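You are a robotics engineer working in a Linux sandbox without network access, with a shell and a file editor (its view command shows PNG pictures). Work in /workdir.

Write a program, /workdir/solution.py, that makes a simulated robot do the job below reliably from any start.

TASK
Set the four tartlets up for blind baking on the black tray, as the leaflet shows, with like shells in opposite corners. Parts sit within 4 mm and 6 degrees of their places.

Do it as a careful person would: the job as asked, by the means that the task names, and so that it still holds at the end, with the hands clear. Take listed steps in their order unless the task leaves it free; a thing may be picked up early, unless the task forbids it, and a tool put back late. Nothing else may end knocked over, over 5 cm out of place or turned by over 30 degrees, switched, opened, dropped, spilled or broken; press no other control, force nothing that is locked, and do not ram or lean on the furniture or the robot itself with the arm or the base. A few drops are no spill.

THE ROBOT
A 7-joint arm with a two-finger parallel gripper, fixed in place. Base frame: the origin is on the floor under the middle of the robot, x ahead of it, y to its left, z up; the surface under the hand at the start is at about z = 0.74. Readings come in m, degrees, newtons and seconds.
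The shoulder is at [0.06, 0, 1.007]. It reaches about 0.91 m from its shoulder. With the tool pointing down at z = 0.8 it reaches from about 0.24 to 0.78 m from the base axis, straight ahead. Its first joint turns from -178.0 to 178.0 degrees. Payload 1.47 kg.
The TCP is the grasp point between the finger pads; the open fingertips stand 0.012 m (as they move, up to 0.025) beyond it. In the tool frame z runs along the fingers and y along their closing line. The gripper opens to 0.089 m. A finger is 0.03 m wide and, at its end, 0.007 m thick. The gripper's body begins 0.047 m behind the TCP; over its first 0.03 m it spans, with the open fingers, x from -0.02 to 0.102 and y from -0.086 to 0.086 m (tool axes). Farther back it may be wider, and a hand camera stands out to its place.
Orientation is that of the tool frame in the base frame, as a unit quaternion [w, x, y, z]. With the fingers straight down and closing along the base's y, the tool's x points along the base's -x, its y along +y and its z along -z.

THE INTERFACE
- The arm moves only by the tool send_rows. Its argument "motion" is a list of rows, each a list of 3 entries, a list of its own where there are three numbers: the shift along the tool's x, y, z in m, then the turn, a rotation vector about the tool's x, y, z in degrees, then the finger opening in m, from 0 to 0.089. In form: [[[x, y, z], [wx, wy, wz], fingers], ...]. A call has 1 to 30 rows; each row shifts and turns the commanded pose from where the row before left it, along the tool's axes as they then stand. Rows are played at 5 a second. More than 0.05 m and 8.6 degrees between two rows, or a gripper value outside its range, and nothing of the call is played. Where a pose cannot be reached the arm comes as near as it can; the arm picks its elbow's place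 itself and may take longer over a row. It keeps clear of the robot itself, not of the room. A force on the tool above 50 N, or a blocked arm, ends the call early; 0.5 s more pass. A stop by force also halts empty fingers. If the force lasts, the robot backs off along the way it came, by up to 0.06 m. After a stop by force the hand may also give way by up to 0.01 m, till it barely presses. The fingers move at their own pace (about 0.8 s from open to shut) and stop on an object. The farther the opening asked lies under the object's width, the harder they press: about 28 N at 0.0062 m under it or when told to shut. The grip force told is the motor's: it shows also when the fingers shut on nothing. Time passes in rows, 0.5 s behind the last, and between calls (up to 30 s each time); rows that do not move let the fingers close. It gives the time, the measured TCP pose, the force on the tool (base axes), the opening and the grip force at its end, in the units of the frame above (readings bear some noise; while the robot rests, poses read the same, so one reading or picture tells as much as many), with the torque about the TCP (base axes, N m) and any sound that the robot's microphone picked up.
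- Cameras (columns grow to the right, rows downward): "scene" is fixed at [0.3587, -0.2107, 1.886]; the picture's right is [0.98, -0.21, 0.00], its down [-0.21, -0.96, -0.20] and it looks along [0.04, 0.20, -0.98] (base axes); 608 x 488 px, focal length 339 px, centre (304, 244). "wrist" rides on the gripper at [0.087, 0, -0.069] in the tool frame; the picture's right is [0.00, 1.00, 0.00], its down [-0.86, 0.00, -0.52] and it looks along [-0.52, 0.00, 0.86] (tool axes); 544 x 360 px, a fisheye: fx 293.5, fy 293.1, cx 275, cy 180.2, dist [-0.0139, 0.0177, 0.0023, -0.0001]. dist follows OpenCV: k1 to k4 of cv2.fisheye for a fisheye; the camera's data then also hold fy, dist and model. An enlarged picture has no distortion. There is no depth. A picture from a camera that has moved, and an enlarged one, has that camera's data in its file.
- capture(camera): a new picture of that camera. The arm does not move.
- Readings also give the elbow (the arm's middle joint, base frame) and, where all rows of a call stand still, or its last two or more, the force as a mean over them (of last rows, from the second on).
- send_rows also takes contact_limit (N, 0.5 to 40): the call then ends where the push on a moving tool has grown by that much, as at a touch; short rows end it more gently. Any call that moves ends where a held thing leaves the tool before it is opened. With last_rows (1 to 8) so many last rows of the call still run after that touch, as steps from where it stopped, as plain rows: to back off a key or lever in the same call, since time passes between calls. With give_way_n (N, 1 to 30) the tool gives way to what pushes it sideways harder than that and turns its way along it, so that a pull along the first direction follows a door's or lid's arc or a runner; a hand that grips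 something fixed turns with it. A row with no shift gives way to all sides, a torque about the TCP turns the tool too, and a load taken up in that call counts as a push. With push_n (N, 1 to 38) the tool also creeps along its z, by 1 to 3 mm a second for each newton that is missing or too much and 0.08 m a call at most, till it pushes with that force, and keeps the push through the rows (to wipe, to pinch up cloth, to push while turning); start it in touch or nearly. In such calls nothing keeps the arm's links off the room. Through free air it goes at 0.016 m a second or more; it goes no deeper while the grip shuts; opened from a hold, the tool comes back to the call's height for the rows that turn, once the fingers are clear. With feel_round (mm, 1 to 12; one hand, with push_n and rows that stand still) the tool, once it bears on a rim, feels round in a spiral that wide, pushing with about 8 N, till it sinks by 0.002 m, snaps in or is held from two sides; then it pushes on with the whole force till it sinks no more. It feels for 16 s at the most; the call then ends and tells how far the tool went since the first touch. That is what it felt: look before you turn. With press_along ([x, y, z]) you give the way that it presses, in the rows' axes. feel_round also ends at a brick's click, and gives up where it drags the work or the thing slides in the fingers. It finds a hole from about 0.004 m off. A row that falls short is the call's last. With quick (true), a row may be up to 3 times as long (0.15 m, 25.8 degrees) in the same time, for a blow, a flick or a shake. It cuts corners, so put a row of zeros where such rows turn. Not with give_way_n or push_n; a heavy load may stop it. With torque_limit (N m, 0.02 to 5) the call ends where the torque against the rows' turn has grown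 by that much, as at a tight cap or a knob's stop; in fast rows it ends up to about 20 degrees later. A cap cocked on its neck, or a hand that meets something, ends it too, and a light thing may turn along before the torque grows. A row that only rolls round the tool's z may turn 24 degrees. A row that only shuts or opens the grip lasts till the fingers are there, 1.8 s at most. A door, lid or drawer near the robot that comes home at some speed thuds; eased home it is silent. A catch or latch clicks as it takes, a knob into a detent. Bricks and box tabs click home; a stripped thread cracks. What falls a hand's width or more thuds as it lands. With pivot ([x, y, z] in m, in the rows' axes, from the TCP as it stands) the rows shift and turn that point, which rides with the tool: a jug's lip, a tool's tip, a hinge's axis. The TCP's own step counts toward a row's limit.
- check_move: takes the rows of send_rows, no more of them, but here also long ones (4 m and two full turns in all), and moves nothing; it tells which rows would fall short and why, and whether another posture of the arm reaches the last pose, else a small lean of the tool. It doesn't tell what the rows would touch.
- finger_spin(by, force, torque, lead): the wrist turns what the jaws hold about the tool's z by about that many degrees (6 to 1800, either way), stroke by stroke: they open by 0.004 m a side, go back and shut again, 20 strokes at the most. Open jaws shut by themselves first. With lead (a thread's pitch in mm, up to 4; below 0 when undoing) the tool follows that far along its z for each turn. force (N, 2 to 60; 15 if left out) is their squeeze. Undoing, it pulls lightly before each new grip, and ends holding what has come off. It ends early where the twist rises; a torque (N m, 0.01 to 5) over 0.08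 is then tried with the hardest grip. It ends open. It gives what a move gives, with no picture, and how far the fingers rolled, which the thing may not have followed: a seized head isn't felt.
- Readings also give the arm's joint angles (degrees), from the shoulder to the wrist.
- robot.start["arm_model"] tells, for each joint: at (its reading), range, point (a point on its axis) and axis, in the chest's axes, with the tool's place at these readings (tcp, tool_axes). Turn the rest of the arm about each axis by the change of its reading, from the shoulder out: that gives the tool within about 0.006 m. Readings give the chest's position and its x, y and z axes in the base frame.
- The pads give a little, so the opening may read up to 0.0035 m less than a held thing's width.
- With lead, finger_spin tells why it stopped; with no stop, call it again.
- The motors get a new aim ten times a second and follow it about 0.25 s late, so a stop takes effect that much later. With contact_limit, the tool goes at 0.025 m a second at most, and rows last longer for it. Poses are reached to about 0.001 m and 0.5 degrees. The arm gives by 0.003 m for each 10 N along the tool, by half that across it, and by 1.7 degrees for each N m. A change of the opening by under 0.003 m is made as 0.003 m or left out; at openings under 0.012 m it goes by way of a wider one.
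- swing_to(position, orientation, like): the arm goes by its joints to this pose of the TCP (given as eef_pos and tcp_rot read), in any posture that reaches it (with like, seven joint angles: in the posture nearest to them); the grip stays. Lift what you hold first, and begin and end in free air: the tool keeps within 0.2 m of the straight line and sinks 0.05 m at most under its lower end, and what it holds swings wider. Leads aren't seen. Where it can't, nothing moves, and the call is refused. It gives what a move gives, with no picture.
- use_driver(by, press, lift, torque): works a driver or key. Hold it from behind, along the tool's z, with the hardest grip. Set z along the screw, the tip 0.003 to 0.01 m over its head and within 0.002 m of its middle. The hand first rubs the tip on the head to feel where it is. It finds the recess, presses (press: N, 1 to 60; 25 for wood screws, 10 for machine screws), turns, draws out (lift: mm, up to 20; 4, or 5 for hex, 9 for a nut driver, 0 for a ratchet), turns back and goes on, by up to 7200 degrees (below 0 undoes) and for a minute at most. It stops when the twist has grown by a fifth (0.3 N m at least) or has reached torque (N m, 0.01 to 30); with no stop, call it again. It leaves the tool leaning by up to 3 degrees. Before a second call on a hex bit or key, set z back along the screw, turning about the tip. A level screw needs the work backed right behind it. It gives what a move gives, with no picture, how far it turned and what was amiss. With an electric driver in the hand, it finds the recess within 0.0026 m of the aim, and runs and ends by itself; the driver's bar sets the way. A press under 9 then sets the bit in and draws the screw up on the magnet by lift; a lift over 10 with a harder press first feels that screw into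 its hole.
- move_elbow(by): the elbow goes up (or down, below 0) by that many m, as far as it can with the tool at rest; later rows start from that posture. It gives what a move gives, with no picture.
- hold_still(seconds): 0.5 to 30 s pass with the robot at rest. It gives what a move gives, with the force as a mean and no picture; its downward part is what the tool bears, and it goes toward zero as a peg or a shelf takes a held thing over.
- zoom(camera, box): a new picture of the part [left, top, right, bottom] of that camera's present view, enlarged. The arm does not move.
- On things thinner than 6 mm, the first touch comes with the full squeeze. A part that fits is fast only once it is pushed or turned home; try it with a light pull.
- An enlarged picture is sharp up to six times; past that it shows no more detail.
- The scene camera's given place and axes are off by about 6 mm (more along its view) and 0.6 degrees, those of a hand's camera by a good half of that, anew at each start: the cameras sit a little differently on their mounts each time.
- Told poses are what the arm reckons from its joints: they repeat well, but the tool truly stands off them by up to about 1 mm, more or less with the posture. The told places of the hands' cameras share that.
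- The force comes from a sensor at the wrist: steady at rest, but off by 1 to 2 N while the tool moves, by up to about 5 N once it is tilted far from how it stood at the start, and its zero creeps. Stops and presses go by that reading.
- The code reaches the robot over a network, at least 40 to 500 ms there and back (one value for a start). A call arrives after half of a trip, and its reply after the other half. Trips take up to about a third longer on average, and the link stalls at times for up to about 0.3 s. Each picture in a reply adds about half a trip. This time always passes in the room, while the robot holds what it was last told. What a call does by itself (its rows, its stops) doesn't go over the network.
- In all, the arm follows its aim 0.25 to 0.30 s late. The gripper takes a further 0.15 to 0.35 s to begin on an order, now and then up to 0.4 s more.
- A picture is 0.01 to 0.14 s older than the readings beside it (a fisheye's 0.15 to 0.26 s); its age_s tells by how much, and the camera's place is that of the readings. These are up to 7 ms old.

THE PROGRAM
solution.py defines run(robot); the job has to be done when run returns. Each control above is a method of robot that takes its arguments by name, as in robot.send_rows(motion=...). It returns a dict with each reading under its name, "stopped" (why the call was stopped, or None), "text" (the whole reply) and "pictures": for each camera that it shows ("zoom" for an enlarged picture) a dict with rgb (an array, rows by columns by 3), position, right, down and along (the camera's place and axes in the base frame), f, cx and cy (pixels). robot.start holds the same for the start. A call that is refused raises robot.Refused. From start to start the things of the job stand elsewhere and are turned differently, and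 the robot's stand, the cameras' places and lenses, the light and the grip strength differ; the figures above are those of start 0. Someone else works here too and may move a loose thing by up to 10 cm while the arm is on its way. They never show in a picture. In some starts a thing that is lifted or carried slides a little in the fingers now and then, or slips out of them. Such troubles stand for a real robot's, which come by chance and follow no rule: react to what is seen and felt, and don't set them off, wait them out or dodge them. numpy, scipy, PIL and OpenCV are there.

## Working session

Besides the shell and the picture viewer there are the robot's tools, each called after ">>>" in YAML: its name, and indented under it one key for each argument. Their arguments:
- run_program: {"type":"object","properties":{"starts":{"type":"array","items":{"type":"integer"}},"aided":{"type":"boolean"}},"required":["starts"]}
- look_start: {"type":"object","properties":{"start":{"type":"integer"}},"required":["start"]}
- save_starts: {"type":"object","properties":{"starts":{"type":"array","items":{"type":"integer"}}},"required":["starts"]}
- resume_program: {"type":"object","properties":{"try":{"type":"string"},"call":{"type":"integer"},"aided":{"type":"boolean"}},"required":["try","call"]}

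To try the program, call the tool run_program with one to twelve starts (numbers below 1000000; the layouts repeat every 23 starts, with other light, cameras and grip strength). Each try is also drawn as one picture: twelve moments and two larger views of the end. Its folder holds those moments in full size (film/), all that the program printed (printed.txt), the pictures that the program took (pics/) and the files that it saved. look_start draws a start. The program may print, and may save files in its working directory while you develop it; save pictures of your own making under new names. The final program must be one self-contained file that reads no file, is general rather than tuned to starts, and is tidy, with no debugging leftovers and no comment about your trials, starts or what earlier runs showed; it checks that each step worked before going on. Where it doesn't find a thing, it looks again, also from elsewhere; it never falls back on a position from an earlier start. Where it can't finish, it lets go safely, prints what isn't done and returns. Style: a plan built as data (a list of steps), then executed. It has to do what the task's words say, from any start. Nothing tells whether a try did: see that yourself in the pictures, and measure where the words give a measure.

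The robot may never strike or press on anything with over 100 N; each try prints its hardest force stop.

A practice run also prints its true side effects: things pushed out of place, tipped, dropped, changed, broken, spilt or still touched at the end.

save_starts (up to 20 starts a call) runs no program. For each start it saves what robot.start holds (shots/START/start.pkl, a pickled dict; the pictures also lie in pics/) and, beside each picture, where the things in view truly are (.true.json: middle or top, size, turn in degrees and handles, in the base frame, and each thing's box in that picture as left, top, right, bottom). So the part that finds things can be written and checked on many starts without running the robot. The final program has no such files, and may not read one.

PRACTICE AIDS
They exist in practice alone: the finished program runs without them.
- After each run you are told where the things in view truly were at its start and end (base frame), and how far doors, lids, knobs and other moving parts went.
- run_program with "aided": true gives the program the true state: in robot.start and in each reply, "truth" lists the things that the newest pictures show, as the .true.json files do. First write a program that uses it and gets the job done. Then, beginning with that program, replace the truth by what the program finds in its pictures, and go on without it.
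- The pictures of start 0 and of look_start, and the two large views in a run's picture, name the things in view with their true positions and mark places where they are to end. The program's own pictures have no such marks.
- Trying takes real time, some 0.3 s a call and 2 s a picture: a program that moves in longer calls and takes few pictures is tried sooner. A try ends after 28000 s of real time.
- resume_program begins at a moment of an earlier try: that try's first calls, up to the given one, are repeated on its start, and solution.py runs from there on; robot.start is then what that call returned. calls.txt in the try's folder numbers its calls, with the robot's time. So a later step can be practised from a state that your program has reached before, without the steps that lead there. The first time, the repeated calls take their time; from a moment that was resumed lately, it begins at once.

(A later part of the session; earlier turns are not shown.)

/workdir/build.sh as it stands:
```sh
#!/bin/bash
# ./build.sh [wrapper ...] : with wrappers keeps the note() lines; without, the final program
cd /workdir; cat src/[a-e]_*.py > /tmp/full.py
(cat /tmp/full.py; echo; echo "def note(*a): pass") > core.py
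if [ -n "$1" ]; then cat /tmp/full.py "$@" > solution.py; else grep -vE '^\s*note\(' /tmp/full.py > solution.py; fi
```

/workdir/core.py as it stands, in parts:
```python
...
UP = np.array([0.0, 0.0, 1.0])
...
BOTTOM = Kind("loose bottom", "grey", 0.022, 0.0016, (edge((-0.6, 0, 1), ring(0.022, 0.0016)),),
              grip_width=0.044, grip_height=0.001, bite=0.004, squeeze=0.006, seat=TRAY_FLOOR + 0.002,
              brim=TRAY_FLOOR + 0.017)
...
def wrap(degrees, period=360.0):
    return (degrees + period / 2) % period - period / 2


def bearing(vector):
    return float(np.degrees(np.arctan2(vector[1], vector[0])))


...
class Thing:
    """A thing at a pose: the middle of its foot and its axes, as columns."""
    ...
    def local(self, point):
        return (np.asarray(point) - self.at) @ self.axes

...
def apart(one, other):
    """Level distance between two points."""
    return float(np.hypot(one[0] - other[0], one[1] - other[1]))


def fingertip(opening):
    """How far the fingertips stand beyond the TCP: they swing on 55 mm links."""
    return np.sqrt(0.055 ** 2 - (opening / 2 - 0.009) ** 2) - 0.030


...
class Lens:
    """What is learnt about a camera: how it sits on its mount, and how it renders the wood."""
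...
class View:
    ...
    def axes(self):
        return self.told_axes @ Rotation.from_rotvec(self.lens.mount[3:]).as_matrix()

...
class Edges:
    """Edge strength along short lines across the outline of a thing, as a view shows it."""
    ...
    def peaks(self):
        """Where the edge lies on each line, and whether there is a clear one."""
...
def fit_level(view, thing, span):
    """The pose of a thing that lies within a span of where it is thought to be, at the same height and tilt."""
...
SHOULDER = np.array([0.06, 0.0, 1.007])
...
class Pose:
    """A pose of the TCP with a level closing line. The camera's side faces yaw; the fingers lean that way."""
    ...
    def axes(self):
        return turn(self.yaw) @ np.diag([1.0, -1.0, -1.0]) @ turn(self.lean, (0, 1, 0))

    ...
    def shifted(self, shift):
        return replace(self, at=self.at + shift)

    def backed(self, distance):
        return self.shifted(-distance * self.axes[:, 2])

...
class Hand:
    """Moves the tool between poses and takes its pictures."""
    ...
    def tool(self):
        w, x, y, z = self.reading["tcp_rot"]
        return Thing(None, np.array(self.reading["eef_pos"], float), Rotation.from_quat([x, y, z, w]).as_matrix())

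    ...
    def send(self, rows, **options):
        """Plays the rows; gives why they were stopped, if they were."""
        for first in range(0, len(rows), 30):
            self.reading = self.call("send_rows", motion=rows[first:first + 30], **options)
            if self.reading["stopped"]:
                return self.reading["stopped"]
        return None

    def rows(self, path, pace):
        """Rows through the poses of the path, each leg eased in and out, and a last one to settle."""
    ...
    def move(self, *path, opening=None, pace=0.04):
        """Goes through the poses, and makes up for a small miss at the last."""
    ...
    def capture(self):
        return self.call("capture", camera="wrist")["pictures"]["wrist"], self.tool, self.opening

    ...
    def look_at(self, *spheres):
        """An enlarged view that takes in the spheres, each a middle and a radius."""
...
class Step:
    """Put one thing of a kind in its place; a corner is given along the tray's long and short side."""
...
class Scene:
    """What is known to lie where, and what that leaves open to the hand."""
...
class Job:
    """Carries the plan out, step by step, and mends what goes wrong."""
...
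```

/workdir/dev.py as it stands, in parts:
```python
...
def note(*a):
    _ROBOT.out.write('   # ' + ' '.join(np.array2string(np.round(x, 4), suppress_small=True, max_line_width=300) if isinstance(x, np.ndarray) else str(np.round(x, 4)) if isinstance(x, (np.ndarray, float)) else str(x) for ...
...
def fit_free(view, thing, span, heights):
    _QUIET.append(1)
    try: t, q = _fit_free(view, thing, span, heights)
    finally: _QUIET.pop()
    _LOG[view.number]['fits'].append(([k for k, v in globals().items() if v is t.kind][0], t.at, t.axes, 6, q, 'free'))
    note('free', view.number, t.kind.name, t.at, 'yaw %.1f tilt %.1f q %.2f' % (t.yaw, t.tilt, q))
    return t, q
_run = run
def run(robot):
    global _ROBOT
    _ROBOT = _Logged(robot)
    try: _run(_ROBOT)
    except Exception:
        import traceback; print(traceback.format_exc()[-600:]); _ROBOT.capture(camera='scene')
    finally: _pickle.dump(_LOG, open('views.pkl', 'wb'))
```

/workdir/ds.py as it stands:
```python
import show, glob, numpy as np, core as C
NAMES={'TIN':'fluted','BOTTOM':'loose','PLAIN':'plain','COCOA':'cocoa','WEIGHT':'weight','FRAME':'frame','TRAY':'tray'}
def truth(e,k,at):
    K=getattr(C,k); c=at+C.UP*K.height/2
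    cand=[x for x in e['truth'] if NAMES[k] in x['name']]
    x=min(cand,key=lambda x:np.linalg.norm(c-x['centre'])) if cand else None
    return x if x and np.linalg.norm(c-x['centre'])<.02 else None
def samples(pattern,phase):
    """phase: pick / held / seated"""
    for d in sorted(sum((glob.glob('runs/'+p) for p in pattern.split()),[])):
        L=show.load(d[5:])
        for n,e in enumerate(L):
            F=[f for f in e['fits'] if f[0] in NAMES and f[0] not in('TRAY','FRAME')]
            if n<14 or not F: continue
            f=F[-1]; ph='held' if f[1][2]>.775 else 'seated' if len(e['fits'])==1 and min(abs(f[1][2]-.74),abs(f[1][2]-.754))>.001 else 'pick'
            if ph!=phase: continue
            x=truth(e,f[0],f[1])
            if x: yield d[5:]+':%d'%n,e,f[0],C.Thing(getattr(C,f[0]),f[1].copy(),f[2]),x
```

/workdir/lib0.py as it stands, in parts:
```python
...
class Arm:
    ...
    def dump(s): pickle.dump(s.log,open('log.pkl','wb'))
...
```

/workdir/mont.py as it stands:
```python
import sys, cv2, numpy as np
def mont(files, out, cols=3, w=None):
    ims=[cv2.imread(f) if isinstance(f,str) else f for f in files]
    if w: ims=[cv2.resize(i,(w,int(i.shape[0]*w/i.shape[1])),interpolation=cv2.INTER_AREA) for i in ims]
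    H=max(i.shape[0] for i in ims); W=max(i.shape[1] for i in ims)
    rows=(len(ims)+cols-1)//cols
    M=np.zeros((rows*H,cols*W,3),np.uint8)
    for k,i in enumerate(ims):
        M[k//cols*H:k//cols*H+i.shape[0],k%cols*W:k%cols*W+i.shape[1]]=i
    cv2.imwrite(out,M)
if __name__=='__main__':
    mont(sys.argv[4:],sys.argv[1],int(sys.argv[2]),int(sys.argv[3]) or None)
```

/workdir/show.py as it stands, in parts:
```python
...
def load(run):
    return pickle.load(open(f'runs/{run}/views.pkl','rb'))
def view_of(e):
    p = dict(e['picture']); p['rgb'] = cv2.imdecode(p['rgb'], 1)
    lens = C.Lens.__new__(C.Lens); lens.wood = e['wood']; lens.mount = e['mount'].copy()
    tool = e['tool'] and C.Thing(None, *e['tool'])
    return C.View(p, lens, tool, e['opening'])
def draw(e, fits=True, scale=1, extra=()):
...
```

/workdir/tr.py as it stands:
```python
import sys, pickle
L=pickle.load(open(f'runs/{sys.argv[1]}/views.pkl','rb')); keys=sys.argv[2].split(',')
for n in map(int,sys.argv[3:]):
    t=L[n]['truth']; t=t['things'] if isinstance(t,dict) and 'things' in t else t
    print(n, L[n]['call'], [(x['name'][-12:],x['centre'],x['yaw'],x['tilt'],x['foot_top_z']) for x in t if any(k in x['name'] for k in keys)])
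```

>>> run_program:
  starts: [50,53,55]
  aided: true

```text
start 50: the program ran to its end; ended at 377 s after 201 calls; force stops 0; side effects: none; picture: runs/012_start50/film.png
truly, at the start (base frame, m): baking tray middle [0.55, -0.059, 0.749], turned 80.0 degrees; tin frame middle [0.604, 0.282, 0.76], turned 85.0 degrees; fluted tin middle [0.627, 0.107, 0.749], turned 87.0 degrees; fluted tin middle [0.415, 0.247, 0.749], turned -112.0 degrees; fluted tin middle [0.414, 0.481, 0.749], turned -90.0 degrees; fluted tin middle [0.45, 0.134, 0.749], turned -124.0 degrees; loose bottom middle [0.4, -0.169, 0.755], turned -93.0 degrees; loose bottom middle [0.396, -0.245, 0.755], turned -93.0 degrees; loose bottom middle [0.392, -0.321, 0.755], turned -93.0 degrees; loose bottom middle [0.389, -0.397, 0.755], turned -93.0 degrees; plain tartlet shell middle [0.667, -0.44, 0.749], turned 93.0 degrees; cocoa tartlet shell middle [0.55, -0.239, 0.749], turned -84.0 degrees; cocoa tartlet shell middle [0.617, -0.517, 0.749], turned -90.0 degrees; plain tartlet shell middle [0.57, -0.404, 0.749], turned 83.0 degrees; pie weight middle [0.375, -0.07, 0.757], turned -57.0 degrees; pie weight middle [0.69, -0.239, 0.757], turned -8.0 degrees
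truly, at the end (base frame, m): baking tray middle [0.55, -0.059, 0.749], turned 80.0 degrees; tin frame middle [0.551, -0.058, 0.764], turned 80.0 degrees; fluted tin middle [0.584, -0.116, 0.753], turned 61.0 degrees; fluted tin middle [0.502, -0.102, 0.753], turned -154.0 degrees; fluted tin middle [0.601, -0.014, 0.753], turned -137.0 degrees; fluted tin middle [0.52, 0.001, 0.753], turned -155.0 degrees; loose bottom middle [0.52, 0.002, 0.747], turned -16.0 degrees; loose bottom middle [0.502, -0.102, 0.747], turned -30.0 degrees; loose bottom middle [0.586, -0.113, 0.751], turned -36.0 degrees; loose bottom middle [0.389, -0.397, 0.755], turned -93.0 degrees; plain tartlet shell middle [0.667, -0.44, 0.749], turned 93.0 degrees; cocoa tartlet shell middle [0.55, -0.239, 0.749], turned -84.0 degrees; cocoa tartlet shell middle [0.617, -0.517, 0.749], turned -90.0 degrees; plain tartlet shell middle [0.57, -0.404, 0.749], turned 83.0 degrees; pie weight middle [0.375, -0.07, 0.757], turned -57.0 degrees; pie weight middle [0.69, -0.239, 0.757], turned -8.0 degrees
loose bottom into corner (-1, -1): the loose bottom does not sit in its place
loose bottom into corner (-1, -1): the loose bottom is not where it was seen
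loose bottom into corner (-1, -1): the loose bottom does not sit in its place
loose bottom into corner (-1, -1): the thing has left the fingers
loose bottom into corner (-1, -1): the loose bottom is not where it was seen
loose bottom into corner (-1, -1): the loose bottom is not where it was seen
loose bottom into corner (-1, -1): the loose bottom is not where it was seen
loose bottom into corner (-1, -1): the loose bottom is not where it was seen
loose bottom into corner (-1, -1): the loose bottom is not where it was seen
stopping: loose bottom into corner (-1, -1) failed 8 times
not done: loose bottom into corner (-1, -1); loose bottom into corner (1, -1); cocoa shell into corner (1, 1); plain shell into corner (-1, 1); cocoa shell into corner (-1, -1); plain shell into corner (1, -1); pie weight into corner (1, 1); pie weight into corner (-1, 1); pie weight into corner (-1, -1); pie weight into corner (1, -1)

start 53: the program ran to its end; ended at 493 s after 248 calls; force stops 0; side effects: none; picture: runs/012_start53/film.png
truly, at the start (base frame, m): baking tray middle [0.419, 0.462, 0.749], turned -36.0 degrees; tin frame middle [0.176, 0.691, 0.76], turned 30.0 degrees; fluted tin middle [0.164, 0.474, 0.749], turned 134.0 degrees; fluted tin middle [0.274, 0.368, 0.749], turned -88.0 degrees; fluted tin middle [0.081, 0.542, 0.749], turned 67.0 degrees; fluted tin middle [0.336, 0.621, 0.749], turned -126.0 degrees; loose bottom middle [0.419, 0.177, 0.755], turned -30.0 degrees; loose bottom middle [0.485, 0.139, 0.755], turned -30.0 degrees; loose bottom middle [0.551, 0.1, 0.755], turned -30.0 degrees; loose bottom middle [0.616, 0.062, 0.755], turned -30.0 degrees; plain tartlet shell middle [0.705, 0.254, 0.749], turned 47.0 degrees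; cocoa tartlet shell middle [0.35, 0.258, 0.749], turned -78.0 degrees; cocoa tartlet shell middle [0.568, 0.217, 0.749], turned 164.0 degrees; plain tartlet shell middle [0.493, 0.292, 0.749], turned -170.0 degrees; pie weight middle [0.656, 0.325, 0.757], turned 111.0 degrees; pie weight middle [0.692, 0.132, 0.757], turned 26.0 degrees
truly, at the end (base frame, m): baking tray middle [0.419, 0.462, 0.749], turned -36.0 degrees; tin frame middle [0.418, 0.463, 0.764], turned -36.0 degrees; fluted tin middle [0.436, 0.399, 0.753], turned 126.0 degrees; fluted tin middle [0.352, 0.46, 0.753], turned -89.0 degrees; fluted tin middle [0.484, 0.466, 0.753], turned 36.0 degrees; fluted tin middle [0.401, 0.527, 0.753], turned -143.0 degrees; loose bottom middle [0.484, 0.465, 0.747], turned 24.0 degrees; loose bottom middle [0.4, 0.528, 0.747], turned 41.0 degrees; plain tartlet shell middle [0.401, 0.528, 0.756], turned 91.0 degrees; cocoa tartlet shell middle [0.353, 0.461, 0.756], turned -55.0 degrees; cocoa tartlet shell middle [0.484, 0.467, 0.756], turned -179.0 degrees; plain tartlet shell middle [0.437, 0.4, 0.756], turned -144.0 degrees; pie weight middle [0.485, 0.468, 0.768], turned 129.0 degrees; pie weight middle [0.353, 0.461, 0.768], turned 72.0 degrees; pie weight middle [0.402, 0.528, 0.768], turned -19.0 degrees; pie weight middle [0.437, 0.399, 0.768], turned 33.0 degrees
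the four tartlets are set up

start 55: the program ran to its end; ended at 562 s after 264 calls; force stops 0; side effects: none; picture: runs/012_start55/film.png
truly, at the start (base frame, m): baking tray middle [0.433, 0.412, 0.749], turned -44.0 degrees; tin frame middle [0.257, 0.648, 0.76], turned 118.0 degrees; fluted tin middle [0.129, 0.54, 0.749], turned -145.0 degrees; fluted tin middle [0.18, 0.464, 0.749], turned -150.0 degrees; fluted tin middle [0.03, 0.629, 0.749], turned 129.0 degrees; fluted tin middle [0.306, 0.318, 0.749], turned -30.0 degrees; loose bottom middle [0.447, 0.164, 0.755], turned -44.0 degrees; loose bottom middle [0.502, 0.111, 0.755], turned -44.0 degrees; loose bottom middle [0.556, 0.058, 0.755], turned -44.0 degrees; loose bottom middle [0.611, 0.005, 0.755], turned -44.0 degrees; plain tartlet shell middle [0.65, 0.327, 0.749], turned 96.0 degrees; cocoa tartlet shell middle [0.715, 0.008, 0.749], turned 6.0 degrees; cocoa tartlet shell middle [0.7, 0.202, 0.749], turned -59.0 degrees; plain tartlet shell middle [0.526, 0.278, 0.749], turned -155.0 degrees; pie weight middle [0.849, 0.134, 0.757], turned -56.0 degrees; pie weight middle [0.404, 0.255, 0.757], turned 45.0 degrees
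truly, at the end (base frame, m): baking tray middle [0.433, 0.412, 0.749], turned -44.0 degrees; tin frame middle [0.435, 0.412, 0.764], turned 136.0 degrees; fluted tin middle [0.501, 0.406, 0.753], turned 172.0 degrees; fluted tin middle [0.445, 0.346, 0.753], turned 173.0 degrees; fluted tin middle [0.428, 0.478, 0.753], turned 81.0 degrees; fluted tin middle [0.37, 0.419, 0.753], turned -43.0 degrees; loose bottom middle [0.445, 0.347, 0.747], turned 33.0 degrees; loose bottom middle [0.501, 0.406, 0.747], turned 21.0 degrees; loose bottom middle [0.427, 0.477, 0.747], turned 39.0 degrees; plain tartlet shell middle [0.429, 0.477, 0.756], turned 119.0 degrees; cocoa tartlet shell middle [0.371, 0.418, 0.756], turned 50.0 degrees; cocoa tartlet shell middle [0.502, 0.405, 0.756], turned -27.0 degrees; plain tartlet shell middle [0.446, 0.346, 0.756], turned -133.0 degrees; pie weight middle [0.43, 0.477, 0.768], turned -15.0 degrees; pie weight middle [0.372, 0.418, 0.768], turned 66.0 degrees; pie weight middle [0.503, 0.404, 0.768], turned 54.0 degrees
plain shell into corner (-1, 1): the plain shell is not where it was seen
the four tartlets are set up
```

```bash
cd /workdir && awk '/STEP loose bottom into corner \(-1, -1\)/,0' runs/012_start50/trace.txt | sed -E 's/ q\[.*\] / /; s/send_rows//; s/ T\[[^]]*\]//' | cut -c1-190 | head -75; grep -hE "touch \[|perch|check frame" runs/012*/trace.txt
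```

```text
   # STEP loose bottom into corner (-1, -1)
   # grasp loose bottom -30.0 0 0.0 1.0
120 move  15  t244.2 p[0.3931, -0.321, 0.7934] F[0.3, -0.1, -0.1] o0.0621 g0.1  
121 zoom
   # view 33
   # fit 33 loose bottom 2 [ 0.3936 -0.3215  0.754 ] yaw 0.0 tilt 0.0 q 1.00
   # fit 33 loose bottom 2 [ 0.3917 -0.3139  0.74  ] yaw 0.0 tilt 0.0 q 0.30
   # examined [ 0.3936 -0.3215  0.754 ] 0.0 1.0
122 move  2  t245.8 p[0.3936, -0.3213, 0.7838] F[0.4, 0.1, 0.1] o0.0561 g0.0  
123 feel  5  t247.6 p[0.3935, -0.3212, 0.775] F[0.4, 0.0, 0.1] o0.0561 g0.1  
124 fingers  1 IN loose bot [ 0  0 20] tilt0 t248.9 p[0.3935, -0.3211, 0.7753] F[0.3, 0.2, 0.3] o0.0444 g24.7  
125 move  16 IN loose bot [-1  0 20] tilt0 t253.0 p[0.5547, -0.1098, 0.8212] F[0.4, 0.0, 0.0] o0.0444 g24.0  
126 zoom
   # view 34
   # fit 34 tin 2 [ 0.5842 -0.1162  0.744 ] yaw 79.9 tilt 0.0 q 0.73
127 move  5 IN loose bot [ 0  0 21] tilt0 t255.2 p[0.584, -0.1165, 0.7967] F[0.1, 0.1, 0.0] o0.0444 g23.9  
128 feel  9 IN loose bot [ 0  1 20] tilt0 t257.7 p[0.5841, -0.1154, 0.787] F[0.3, 0.0, 0.1] o0.0444 g23.9  
   # touch False [0.3694 0.6371 0.5584]
129 fingers  1  t259.1 p[0.584, -0.1154, 0.787] F[0.2, 0.1, 0.3] o0.0507 g0.0  
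130 move  4  t260.7 p[0.5642, -0.112, 0.8207] F[0.4, 0.2, 0.1] o0.0507 g0.0  
131 zoom
   # view 35
   # fit 35 loose bottom 2 [ 0.583  -0.1133  0.746 ] yaw 79.9 tilt 0.0 q 0.47
   # check loose bottom into corner (-1, -1) [-1.1439  2.8635  0.    ] 0.475
   # TROUBLE the loose bottom does not sit in its place
132 move  2  t262.3 p[0.5637, -0.1116, 0.831] F[0.4, 0.2, 0.1] o0.0507 g0.1  
133 move  8  t264.7 p[0.5267, -0.1037, 0.937] F[0.1, 0.0, 0.0] o0.0879 g0.0  
134 capture
   # view 36
   # sighted loose bottom [ 0.3874 -0.4007] [ 0.3174 -0.4407] [0.5674 0.0218]
135 move  6  t267.6 p[0.5133, -0.0519, 0.8263] F[0.0, 0.3, 0.2] o0.0879 g0.0  
136 capture
   # view 37
   # fit 37 tray 3 [ 0.5503 -0.0588  0.74  ] yaw 79.9 tilt 0.0 q 0.55
   # grasp loose bottom 0.0 0 0.0 0.0
137 move  18  t272.4 p[0.3172, -0.4416, 0.7808] F[0.4, 0.0, 0.1] o0.0621 g0.1  
138 move  2  t273.6 p[0.3173, -0.4401, 0.7785] F[0.3, 0.2, 0.0] o0.0621 g0.0  
139 zoom
   # view 38
   # fit 38 loose bottom 2 [ 0.3095 -0.4405  0.74  ] yaw 0.0 tilt 0.0 q 0.34
   # free 38 loose bottom [ 0.3042 -0.4352  0.7325] yaw 0.2 tilt 5.1 q 0.44
   # examined [ 0.3042 -0.4352  0.7325] 5.0918 0.4417
   # TROUBLE the loose bottom is not where it was seen
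140 move  3  t275.6 p[0.3174, -0.4404, 0.8299] F[0.3, 0.2, 0.1] o0.0621 g0.0  
141 move  8  t278.0 p[0.2988, -0.4074, 0.9374] F[0.2, 0.2, 0.0] o0.0879 g0.1  
142 capture
   # view 39
   # sighted loose bottom [ 0.391  -0.3963] [ 0.5885 -0.1088] [ 0.311  -0.2513] [ 0.5335 -0.1288]
143 move  17  t282.7 p[0.5114, -0.0553, 0.8252] F[-0.3, 0.2, 0.2] o0.0879 g0.1  
144 move  2  t283.9 p[0.5133, -0.0541, 0.8271] F[-0.1, -0.1, 0.2] o0.0879 g0.0  
145 capture
   # view 40
   # fit 40 tray 3 [ 0.5502 -0.0592  0.74  ] yaw 80.0 tilt 0.0 q 0.55
146 move  5  t286.1 p[0.5461, -0.1092, 0.827] F[0.0, 0.0, 0.0] o0.0879 g0.0  
147 capture
   # view 41
148 zoom
   # view 42
   # fit 42 loose bottom 2 [ 0.5826 -0.1169  0.746 ] yaw 80.0 tilt 0.0 q 0.48
   # check loose bottom into corner (-1, -1) [-0.7874  0.6819  0.    ] 0.4833
   # grasp loose bottom 0.0 0 -45.0 13.7586
149 move  8  t290.1 p[0.5888, -0.1083, 0.8029] F[0.3, 0.0, 0.0] o0.0621 g0.1  
150 zoom
   # view 43
   # fit 43 loose bottom 2 [ 0.5924 -0.1165  0.764 ] yaw 0.0 tilt 0.0 q 0.44
   # fit 43 loose bottom 2 [ 0.5895 -0.115   0.759 ] yaw 0.0 tilt 0.0 q 0.49
   # fit 43 loose bottom 2 [ 0.5869 -0.1141  0.754 ] yaw 0.0 tilt 0.0 q 0.49
   # fit 43 loose bottom 2 [ 0.5841 -0.114   0.749 ] yaw 0.0 tilt 0.0 q 0.52
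   # fit 43 loose bottom 2 [ 0.5812 -0.1112  0.744 ] yaw 0.0 tilt 0.0 q 0.36
   # free 43 loose bottom [ 0.5852 -0.1123  0.7491] yaw -0.1 tilt 16.2 q 0.98
   # examined [ 0.5852 -0.1123  0.7491] 16.2415 0.9833
151 move  3  t292.4 p[0.5861, -0.1145, 0.7825] F[-1.3, -0.5, 6.5] o0.0567 g1.8  
152 move  2 IN fluted ti [-3  2 29] tilt0 t293.6 p[0.5862, -0.114, 0.7822] F[-0.5, -1.9, 9.2] o0.0573 g2.6  
153 feel  6  t294.9 p[0.5856, -0.1135, 0.783] F[-0.4, 0.1, 3.2] o0.0564 g1.2 stopped in row 3: the force on the tool changed by as much as was asked; the commanded pose now lies on the row's
   # TROUBLE the thing has left the fingers
   # touch [0. 0. 0.] [ 1.2955 -0.3228 -0.3404]
   # check frame into the tray [0.0004 0.0006 0.0001] 0.1119 0.8116
   # touch [0. 0. 0.] [-0.2036  0.4381 -0.6597]
   # check frame into the tray [ 0.0003 -0.0004  0.0002] 0.2525 0.6449
   # touch [0. 0. 0.] [0.6314 0.3322 0.2765]
   # check frame into the tray [ 0.001  -0.0001  0.001 ] 0.5469 0.8078
```

```bash
cd /workdir && python show.py 012_start50 3 400 34 35 42 43 37 36n; python tr.py 012_start50 loose,fluted 35 43; python tr.py 012_start50 loose 34;  grep -hE "check (loose|tin|plain|cocoa|pie)" runs/012*/trace.txt | awk '{print $3,$NF}' | tr '\n' ';'; grep -h "tray 3" runs/012*/trace.txt | awk '{print $NF}' | tr '\n' ' '
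```

```text
35 131 [('fluted tin', [0.583, -0.116, 0.753], 63.0, 0, [0.744, 0.762]), ('fluted tin', [0.502, -0.102, 0.753], -154.0, 0, [0.744, 0.762]), ('fluted tin', [0.601, -0.014, 0.753], -137.0, 0, [0.744, 0.762]), ('fluted tin', [0.52, 0.001, 0.753], -155.0, 0, [0.744, 0.762]), ('loose bottom', [0.52, 0.002, 0.747], -16.0, 0, [0.746, 0.748]), ('loose bottom', [0.502, -0.102, 0.747], -30.0, 0, [0.746, 0.748]), ('loose bottom', [0.584, -0.113, 0.751], -34.0, 15, [0.744, 0.758]), ('loose bottom', [0.389, -0.397, 0.755], -93.0, 0, [0.754, 0.756])]
43 150 [('fluted tin', [0.583, -0.116, 0.753], 63.0, 0, [0.744, 0.762]), ('fluted tin', [0.502, -0.102, 0.753], -154.0, 0, [0.744, 0.762]), ('fluted tin', [0.601, -0.014, 0.753], -137.0, 0, [0.744, 0.762]), ('fluted tin', [0.52, 0.001, 0.753], -155.0, 0, [0.744, 0.762]), ('loose bottom', [0.52, 0.002, 0.747], -16.0, 0, [0.746, 0.748]), ('loose bottom', [0.502, -0.102, 0.747], -30.0, 0, [0.746, 0.748]), ('loose bottom', [0.584, -0.113, 0.751], -34.0, 15, [0.744, 0.758]), ('loose bottom', [0.389, -0.397, 0.755], -93.0, 0, [0.754, 0.756])]
34 126 [('loose bottom', [0.52, 0.002, 0.747], -16.0, 0, [0.746, 0.748]), ('loose bottom', [0.502, -0.102, 0.747], -30.0, 0, [0.746, 0.748]), ('loose bottom', [0.554, -0.11, 0.801], -32.0, 0, [0.8, 0.802]), ('loose bottom', [0.389, -0.397, 0.755], -93.0, 0, [0.754, 0.756])]
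tin 0.775;tin 0.775;tin 0.775;tin 0.85;loose 0.9083;loose 0.85;loose 0.475;loose 0.4833;tin 0.7667;tin 0.7917;tin 0.875;tin 0.8917;loose 0.95;loose 0.975;loose 0.9583;loose 0.7833;cocoa 0.675;plain 0.8875;cocoa 0.6875;plain 0.8833;pie 0.8529;pie 0.7471;pie 0.8529;pie 0.7882;tin 0.75;tin 0.8;tin 0.775;tin 0.8167;loose 0.9667;loose 0.95;loose 0.95;loose 0.9417;cocoa 0.6708;plain 0.8083;cocoa 0.6667;plain 0.8542;pie 0.8353;pie 0.6412;pie 0.8824;pie 0.7588;1.00 0.55 0.55 0.70 0.60 0.56 1.00 1.00 0.77 0.98 0.80 
```

View /tmp/m.png

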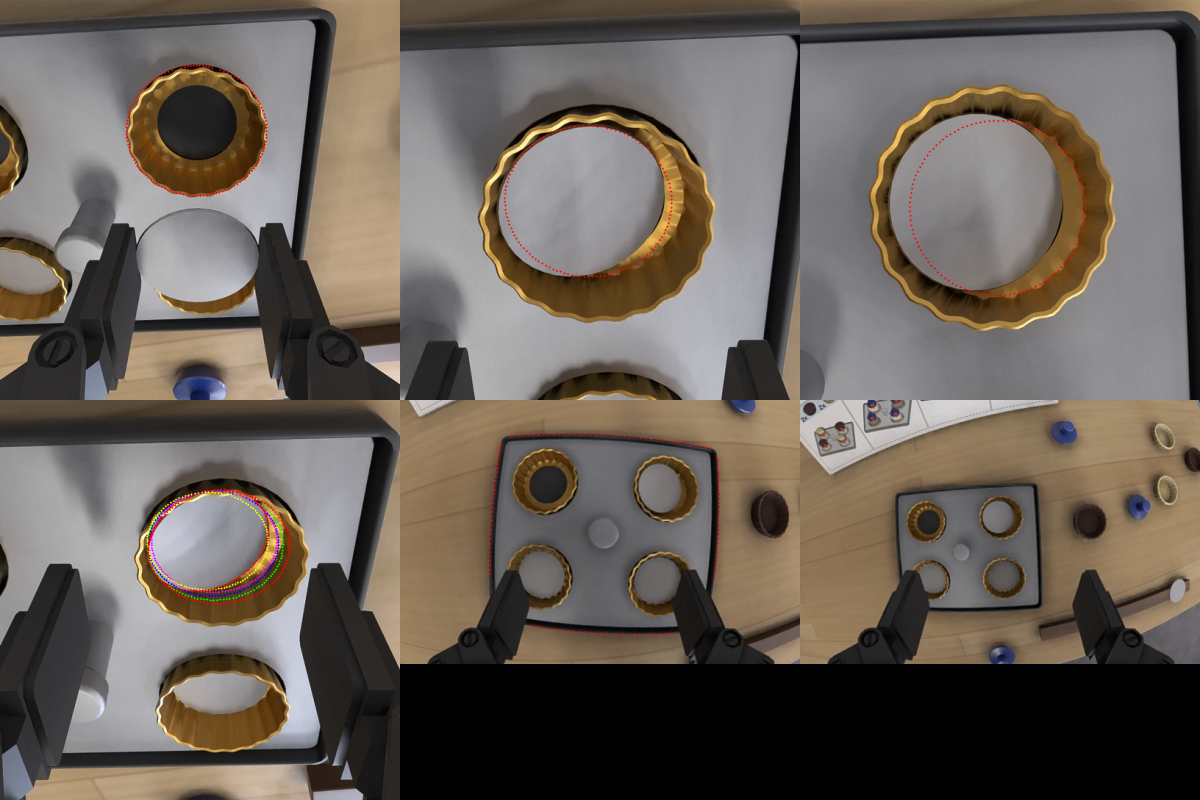

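```bash
cd /workdir
python - <<'EOF'
s=open('/workdir/dev.py').read()
s=s.replace('''_run = run
''','''class _P(_pickle.Pickler):
    def persistent_id(s, o): return next((k for k, v in globals().items() if v is o), None) if isinstance(o, Kind) else None
class _U(_pickle.Unpickler):
    def persistent_load(s, k): return globals()[k]
import io as _io
_STATES = {}; _carry = Job.carry_out
def _carry_out(self, step):
    pack = lambda t: t and (t.kind, t.at, t.axes); sc = self.scene; b = _io.BytesIO()
    _P(b).dump(dict(wood=self.hand.lens.wood, mount=self.hand.lens.mount, fixed=[pack(t) for t in (sc.tray, sc.rail, sc.leaflet)], loose=[pack(t) for t in sc.loose], placed=[(s.kind, s.corner, pack(t)) for s, t in sc.placed.items()]))
    _STATES[_ROBOT.n] = b.getvalue(); note('state at call', _ROBOT.n)
    return _carry(self, step)
Job.carry_out = _carry_out
def _resume(robot, blob):
    shot = robot.capture(camera='wrist'); robot.start = dict(robot.hold_still(seconds=0.5), pictures=shot['pictures'])
    job = Job(robot); d = _U(_io.BytesIO(blob)).load(); job.hand.asked = round(job.hand.opening, 3)
    job.hand.lens = Lens.__new__(Lens); job.hand.lens.wood, job.hand.lens.mount = d['wood'], d['mount']
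    sc = job.scene = Scene.__new__(Scene); sc.tray, sc.rail, sc.leaflet = (Thing(*t) for t in d['fixed']); sc.failed_grasps = []
    sc.loose = [Thing(*t) for t in d['loose']]; sc.placed = {Step(k, c): Thing(*t) for k, c, t in d['placed']}
    return job
_run = run
''')
s=s.replace("finally: _pickle.dump(_LOG, open('views.pkl', 'wb'))","finally: _pickle.dump(_LOG, open('views.pkl', 'wb')); _pickle.dump(_STATES, open('states.pkl', 'wb'))")
open('/workdir/dev.py','w').write(s)
import show
e=show.load('012_start50')[35]
open('/workdir/exp3.py','w').write(f'''
def _exp(robot):
    shot = robot.capture(camera='wrist'); robot.start = dict(robot.hold_still(seconds=0.5), pictures=shot['pictures'])
    hand = Hand(robot); hand.asked = .051
    hand.lens = Lens.__new__(Lens); hand.lens.wood, hand.lens.mount = np.array({e['wood'].tolist()}), np.array({e['mount'].tolist()})
    place = Thing(BOTTOM, np.array([0.5842, -0.1162, .746])); home = hand.pose
    true = lambda: min((x for x in robot.truth if 'loose' in x['name']), key=lambda x: apart(x['centre'], place.at))
    for force in (4, 8, 14):
        disc, q = fit_free(hand.look_at((place.at + UP * .01, .045)), place, .005, (.006, .010))
        print('seen', disc.at, disc.tilt, q, true())
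        if disc.tilt < 5: break
        yaw = bearing(place.at - SHOULDER); yaw += wrap(bearing(disc.axes[:, 2]) - yaw, 180)
        goal = Pose(place.at + UP * (BOTTOM.height + fingertip(0.0)), yaw)
        hand.move(goal.shifted(UP * .05), opening=0.002); hand.move(goal.shifted(UP * .022), pace=.02)
        t = hand.send(hand.rows([goal], .002), contact_limit=force)
        print(force, t, (hand.tool.at - goal.at) * 1000, true()['tilt'])
        hand.move(goal.shifted(UP * .05)); hand.move(home, opening=.051)
_run = _exp
''')
EOF
./build.sh dev.py exp3.py
```

```text
(no output)
```

>>> resume_program:
  try: "012_start50"
  call: 131
  aided: true

```text
start 50: the program ran to its end; ended at 304 s after 21 calls; force stops 0; side effects: none; picture: runs/013_start50/film.png
truly, at the start (base frame, m): baking tray middle [0.55, -0.059, 0.749], turned 80.0 degrees; tin frame middle [0.604, 0.282, 0.76], turned 85.0 degrees; fluted tin middle [0.627, 0.107, 0.749], turned 87.0 degrees; fluted tin middle [0.415, 0.247, 0.749], turned -112.0 degrees; fluted tin middle [0.414, 0.481, 0.749], turned -90.0 degrees; fluted tin middle [0.45, 0.134, 0.749], turned -124.0 degrees; loose bottom middle [0.4, -0.169, 0.755], turned -93.0 degrees; loose bottom middle [0.396, -0.245, 0.755], turned -93.0 degrees; loose bottom middle [0.392, -0.321, 0.755], turned -93.0 degrees; loose bottom middle [0.389, -0.397, 0.755], turned -93.0 degrees; plain tartlet shell middle [0.667, -0.44, 0.749], turned 93.0 degrees; cocoa tartlet shell middle [0.55, -0.239, 0.749], turned -84.0 degrees; cocoa tartlet shell middle [0.617, -0.517, 0.749], turned -90.0 degrees; plain tartlet shell middle [0.57, -0.404, 0.749], turned 83.0 degrees; pie weight middle [0.375, -0.07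, 0.757], turned -57.0 degrees; pie weight middle [0.69, -0.239, 0.757], turned -8.0 degrees
truly, at the end (base frame, m): baking tray middle [0.55, -0.059, 0.749], turned 80.0 degrees; tin frame middle [0.551, -0.058, 0.764], turned 80.0 degrees; fluted tin middle [0.583, -0.116, 0.753], turned 63.0 degrees; fluted tin middle [0.502, -0.102, 0.753], turned -154.0 degrees; fluted tin middle [0.601, -0.014, 0.753], turned -137.0 degrees; fluted tin middle [0.52, 0.001, 0.753], turned -155.0 degrees; loose bottom middle [0.52, 0.002, 0.747], turned -16.0 degrees; loose bottom middle [0.502, -0.102, 0.747], turned -30.0 degrees; loose bottom middle [0.585, -0.112, 0.751], turned -34.0 degrees; loose bottom middle [0.389, -0.397, 0.755], turned -93.0 degrees; plain tartlet shell middle [0.667, -0.44, 0.749], turned 93.0 degrees; cocoa tartlet shell middle [0.55, -0.239, 0.749], turned -84.0 degrees; cocoa tartlet shell middle [0.617, -0.517, 0.749], turned -90.0 degrees; plain tartlet shell middle [0.57, -0.404, 0.749], turned 83.0 degrees; pie weight middle [0.375, -0.07, 0.757], turned -57.0 degrees; pie weight middle [0.69, -0.239, 0.757], turned -8.0 degrees
seen [ 0.58515692 -0.11207283  0.74951837] 15.987728806433223 1.0 {'name': 'loose bottom', 'centre': [0.584, -0.113, 0.751], 'size': [0.044, 0.044, 0.002], 'yaw': -34.0, 'tilt': 15, 'foot_top_z': [0.744, 0.758]}
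4 stopped in row 12: the force on the tool changed by as much as was asked; the commanded pose now lies on the row's line, as far along as the tool got [0.5        0.3        7.44136013] 15
seen [ 0.58582588 -0.11211829  0.74917471] 15.967986129012345 1.0 {'name': 'loose bottom', 'centre': [0.585, -0.113, 0.751], 'size': [0.044, 0.044, 0.002], 'yaw': -34.0, 'tilt': 15, 'foot_top_z': [0.744, 0.758]}
8 stopped in row 14: the force on the tool changed by as much as was asked; the commanded pose now lies on the row's line, as far along as the tool got [ 0.8        -0.6         7.04136013] 15
seen [ 0.58599652 -0.11183489  0.7495784 ] 15.778354905461473 1.0 {'name': 'loose bottom', 'centre': [0.585, -0.113, 0.751], 'size': [0.044, 0.044, 0.002], 'yaw': -34.0, 'tilt': 15, 'foot_top_z': [0.744, 0.758]}
14 None [ 1.4        -1.3         6.04136013] 15
Traceback (most recent call last):
  File "solution.py", line 1318, in run
    try: _run(_ROBOT)
         ~~~~^^^^^^^^
  File "solution.py", line 1338, in _exp
    hand.move(goal.shifted(UP * .05)); hand.move(home, opening=.051)
    ~~~~~~~~~^^^^^^^^^^^^^^^^^^^^^^^^
  File "solution.py", line 613, in move
    raise Trouble(f"the hand was {stopped}")
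<run_path>.Trouble: the hand was stopped in row 3: the held thing left the tool; the commanded pose is now the measured one
```

```bash
cd /workdir && python - <<'EOF'
s=open('exp3.py').read()
a=s.index("    for force in")
s=s[:a]+'''    for force, lean, down in ((4, 12, .002), (6, -12, .004), (8, 16, .004)):
        disc, q = fit_free(hand.look_at((place.at + UP * .01, .045)), place, .005, (.006, .010))
        print('seen', disc.at, disc.tilt, q, true()['centre'], true()['tilt'])
        if disc.tilt < 5: break
        downhill = disc.axes[:, 2] * [1, 1, 0] / np.hypot(*disc.axes[:2, 2])
        yaw = bearing(place.at - SHOULDER); yaw += wrap(bearing(downhill) + 90 - yaw, 180)
        goal = Pose(place.at + UP * (BOTTOM.height + .015 * abs(np.sin(np.radians(lean)))) + down * downhill, yaw, lean).backed(fingertip(0.0))
        hand.move(goal.shifted(UP * .05), opening=0.002); hand.move(goal.shifted(UP * .022), pace=.02)
        t = hand.send(hand.rows([goal], .002), contact_limit=force)
        print(force, t, (hand.tool.at - goal.at) * 1000, true()['tilt'], hand.reading['ft_force'])
        print(hand.send(hand.rows([goal.shifted(UP * .03)], .02)))
        hand.move(goal.shifted(UP * .05)); hand.move(home, opening=.051)
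    print(true())
_run = _exp
'''
open('exp3.py','w').write(s)
EOF
./build.sh dev.py exp3.py
```

```text
(no output)
```

>>> resume_program:
  try: "012_start50"
  call: 131
  aided: true

```text
start 50: the program ran to its end; ended at 288 s after 18 calls; force stops 0; side effects: none; picture: runs/014_start50/film.png
truly, at the start (base frame, m): baking tray middle [0.55, -0.059, 0.749], turned 80.0 degrees; tin frame middle [0.604, 0.282, 0.76], turned 85.0 degrees; fluted tin middle [0.627, 0.107, 0.749], turned 87.0 degrees; fluted tin middle [0.415, 0.247, 0.749], turned -112.0 degrees; fluted tin middle [0.414, 0.481, 0.749], turned -90.0 degrees; fluted tin middle [0.45, 0.134, 0.749], turned -124.0 degrees; loose bottom middle [0.4, -0.169, 0.755], turned -93.0 degrees; loose bottom middle [0.396, -0.245, 0.755], turned -93.0 degrees; loose bottom middle [0.392, -0.321, 0.755], turned -93.0 degrees; loose bottom middle [0.389, -0.397, 0.755], turned -93.0 degrees; plain tartlet shell middle [0.667, -0.44, 0.749], turned 93.0 degrees; cocoa tartlet shell middle [0.55, -0.239, 0.749], turned -84.0 degrees; cocoa tartlet shell middle [0.617, -0.517, 0.749], turned -90.0 degrees; plain tartlet shell middle [0.57, -0.404, 0.749], turned 83.0 degrees; pie weight middle [0.375, -0.07, 0.757], turned -57.0 degrees; pie weight middle [0.69, -0.239, 0.757], turned -8.0 degrees
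truly, at the end (base frame, m): baking tray middle [0.55, -0.059, 0.749], turned 80.0 degrees; tin frame middle [0.551, -0.058, 0.764], turned 80.0 degrees; fluted tin middle [0.584, -0.116, 0.753], turned 63.0 degrees; fluted tin middle [0.502, -0.102, 0.753], turned -154.0 degrees; fluted tin middle [0.601, -0.014, 0.753], turned -137.0 degrees; fluted tin middle [0.52, 0.001, 0.753], turned -155.0 degrees; loose bottom middle [0.52, 0.002, 0.747], turned -16.0 degrees; loose bottom middle [0.502, -0.102, 0.747], turned -30.0 degrees; loose bottom middle [0.583, -0.115, 0.747], turned -27.0 degrees; loose bottom middle [0.389, -0.397, 0.755], turned -93.0 degrees; plain tartlet shell middle [0.667, -0.44, 0.749], turned 93.0 degrees; cocoa tartlet shell middle [0.55, -0.239, 0.749], turned -84.0 degrees; cocoa tartlet shell middle [0.617, -0.517, 0.749], turned -90.0 degrees; plain tartlet shell middle [0.57, -0.404, 0.749], turned 83.0 degrees; pie weight middle [0.375, -0.07, 0.757], turned -57.0 degrees; pie weight middle [0.69, -0.239, 0.757], turned -8.0 degrees
seen [ 0.58507608 -0.11222548  0.74964391] 15.912359322232508 1.0 [0.584, -0.113, 0.751] 15
4 stopped in row 15: the force on the tool changed by as much as was asked; the commanded pose now lies on the row's line, as far along as the tool got [1.42246178 0.1119513  3.55279426] 15 [-0.1, 0.2, 1.4]
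None
seen [ 0.58549224 -0.11189114  0.74968643] 15.900848315910007 1.0 [0.585, -0.113, 0.751] 15
6 None [0.69427718 0.39245855 2.35279426] 14 [-0.3, 0.3, 4.6]
None
seen [ 0.5837985  -0.11511359  0.74544814] 0.49929711573323055 0.925 [0.583, -0.115, 0.747] 0
{'name': 'loose bottom', 'centre': [0.583, -0.115, 0.747], 'size': [0.044, 0.044, 0.002], 'yaw': -27.0, 'tilt': 0, 'foot_top_z': [0.746, 0.748]}
```

```bash
cd /workdir; cat > t10.py <<'EOF'
import show, core as C, numpy as np, glob, cv2
for d,ns in (('012_start50',None),('012_start55',None)):
    L=show.load(d)
    for n,e in enumerate(L):
        F=[f for f in e['fits'] if f[0]=='TRAY']
        if not F: continue
        f=F[-1]; v=show.view_of(e); t=C.Thing(C.TRAY,f[1],f[2]); E=C.Edges(v,t,.004); off,clear=E.peaks()
        side=[(abs(E.points[:,0]-.1024)<1e-4),(abs(E.points[:,0]+.1024)<1e-4),(abs(E.points[:,1]-.0874)<1e-4),(abs(E.points[:,1]+.0874)<1e-4)]
        print(d,n,'q %.2f'%f[4],'mm',[round(float(np.median(off[s]))/E.scale*1000,1) for s in side],'eye',np.round(t.local(v.eye),3), 'wood-level', round(float(v.tones[...,2].mean()),2))
L=show.load('012_start50'); a=show.draw(L[37],scale=4)[150:650,450:1350]; n=[i for i,e in enumerate(L) if any(f[0]=='TRAY' for f in e['fits'])][0]; b=show.draw(L[n],scale=4)[100:600,450:1350]
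cv2.imwrite('/tmp/m.png',np.vstack([a[:300],b[:400]]))
EOF
python t10.py
```

```text
012_start50 11 q 1.00 mm [np.float64(-0.2), np.float64(-0.3), np.float64(-0.4), np.float64(-0.2)] eye [-0.003 -0.     0.193] wood-level -0.57
012_start50 37 q 0.55 mm [np.float64(-0.0), np.float64(-1.5), np.float64(-1.7), np.float64(0.0)] eye [ 0.002 -0.001  0.193] wood-level -0.3
012_start50 40 q 0.55 mm [np.float64(-0.0), np.float64(-1.4), np.float64(-1.8), np.float64(0.0)] eye [-0.001 -0.002  0.193] wood-level -0.3
012_start50 46 q 0.70 mm [np.float64(-0.3), np.float64(-0.8), np.float64(-1.5), np.float64(-0.0)] eye [-0.002 -0.001  0.193] wood-level -0.31
012_start50 49 q 0.60 mm [np.float64(-0.2), np.float64(-1.0), np.float64(-1.5), np.float64(-0.0)] eye [-0.002 -0.002  0.192] wood-level -0.3
012_start50 52 q 0.56 mm [np.float64(-0.0), np.float64(-1.7), np.float64(-2.0), np.float64(0.0)] eye [-0.    -0.002  0.193] wood-level -0.31
012_start50 58 q 1.00 mm [np.float64(0.1), np.float64(0.1), np.float64(-0.2), np.float64(-0.1)] eye [-0.003  0.002  0.193] wood-level -0.3
012_start50 61 q 1.00 mm [np.float64(0.1), np.float64(0.2), np.float64(-0.1), np.float64(-0.0)] eye [-0.    -0.002  0.193] wood-level -0.3
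012_start55 11 q 0.98 mm [np.float64(-0.2), np.float64(-0.3), np.float64(-0.2), np.float64(-0.1)] eye [-0.003  0.006  0.194] wood-level -0.49
012_start55 44 q 0.80 mm [np.float64(-0.3), np.float64(-0.4), np.float64(-1.0), np.float64(-0.2)] eye [-0.002  0.004  0.194] wood-level -0.3
```

View /tmp/m.png

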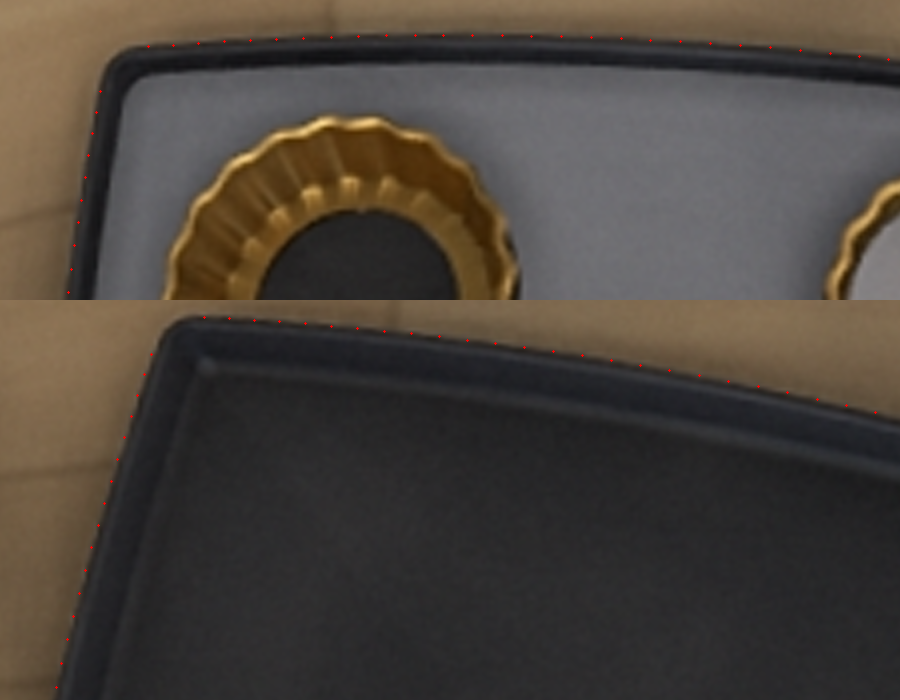

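```bash
cd /workdir && cat > t11.py <<'EOF'
import ds, show, core as C, numpy as np, collections, sys, time
res=collections.defaultdict(list)
S=list(ds.samples('009* 010_start5[12467] 010_start4* 012_start5[35]','seated'))
for name,e,k,t,x in S:
    v=show.view_of(e); l,ql=C.fit_level(v,t,.004); f,qf=C.fit_free(v,t,.005,(t.kind.seat,t.kind.seat+.004))
    res[k].append((ql,qf-ql,f.tilt,(f.at[2]-t.at[2])*1000,x['tilt']))
for k,r in res.items():
    r=np.array(r); print(k,len(r),'\n  ql',np.round(np.percentile(r[:,0],[0,10,50,100]),2),'gain',np.round(np.percentile(r[:,1],[0,50,90,100]),2),'tilt',np.round(np.percentile(r[:,2],[50,90,100]),1),'dz',np.round(np.percentile(r[:,3],[0,10,50,90,100]),1),'true tilt max',r[:,4].max())
    print('  worst',np.round(r[np.argsort(-r[:,2])[:4]],2).tolist())
EOF
time python t11.py
```

```text
TIN 68 
  ql [0.65 0.72 0.79 1.  ] gain [0.   0.12 0.22 0.28] tilt [ 4.4  6.4 11.1] dz [-5.3 -4.1 -3.  -1.7 -0.5] true tilt max 0.0
  worst [[0.66, 0.22, 11.11, -3.54, 0.0], [0.75, 0.15, 10.59, -5.31, 0.0], [0.68, 0.19, 10.2, -1.75, 0.0], [0.82, 0.08, 7.83, -4.73, 0.0]]
BOTTOM 44 
  ql [0.57 0.82 0.92 1.  ] gain [-0.02  0.01  0.06  0.42] tilt [ 1.2  4.  13.6] dz [-1.2 -1.   0.1  3.6  5.4] true tilt max 13.0
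  worst [[0.57, 0.42, 13.6, 3.76, 13.0], [0.85, 0.04, 5.07, 5.26, 0.0], [0.74, 0.12, 4.71, 3.97, 0.0], [0.91, 0.0, 4.27, 3.74, 0.0]]
COCOA 22 
  ql [0.65 0.67 0.7  0.76] gain [0.02 0.11 0.14 0.15] tilt [4.5 5.1 6.4] dz [2.  2.4 3.5 4.3 6.5] true tilt max 0.0
  worst [[0.67, 0.12, 6.44, 6.49, 0.0], [0.69, 0.11, 5.21, 3.56, 0.0], [0.69, 0.14, 5.16, 3.52, 0.0], [0.72, 0.06, 5.01, 4.28, 0.0]]
PLAIN 22 
  ql [0.81 0.85 0.88 0.92] gain [-0.01  0.03  0.05  0.07] tilt [2.1 2.6 3.1] dz [-0.2  0.1  0.6  1.4  1.7] true tilt max 0.0
  worst [[0.85, 0.06, 3.05, 1.39, 0.0], [0.88, 0.03, 2.77, 1.31, 0.0], [0.87, 0.04, 2.6, 1.46, 0.0], [0.88, 0.05, 2.45, 1.01, 0.0]]
WEIGHT 22 
  ql [0.72 0.75 0.82 0.88] gain [-0.01  0.02  0.07  0.09] tilt [1.7 4.1 7.2] dz [-4.9 -1.9  0.8  2.   2.3] true tilt max 0.0
  worst [[0.76, 0.05, 7.16, -0.56, 0.0], [0.76, 0.08, 4.66, -1.59, 0.0], [0.74, 0.09, 4.22, -2.18, 0.0], [0.72, 0.05, 3.17, -1.91, 0.0]]
real	0m46.800s
user	0m46.479s
sys	0m0.223s
```

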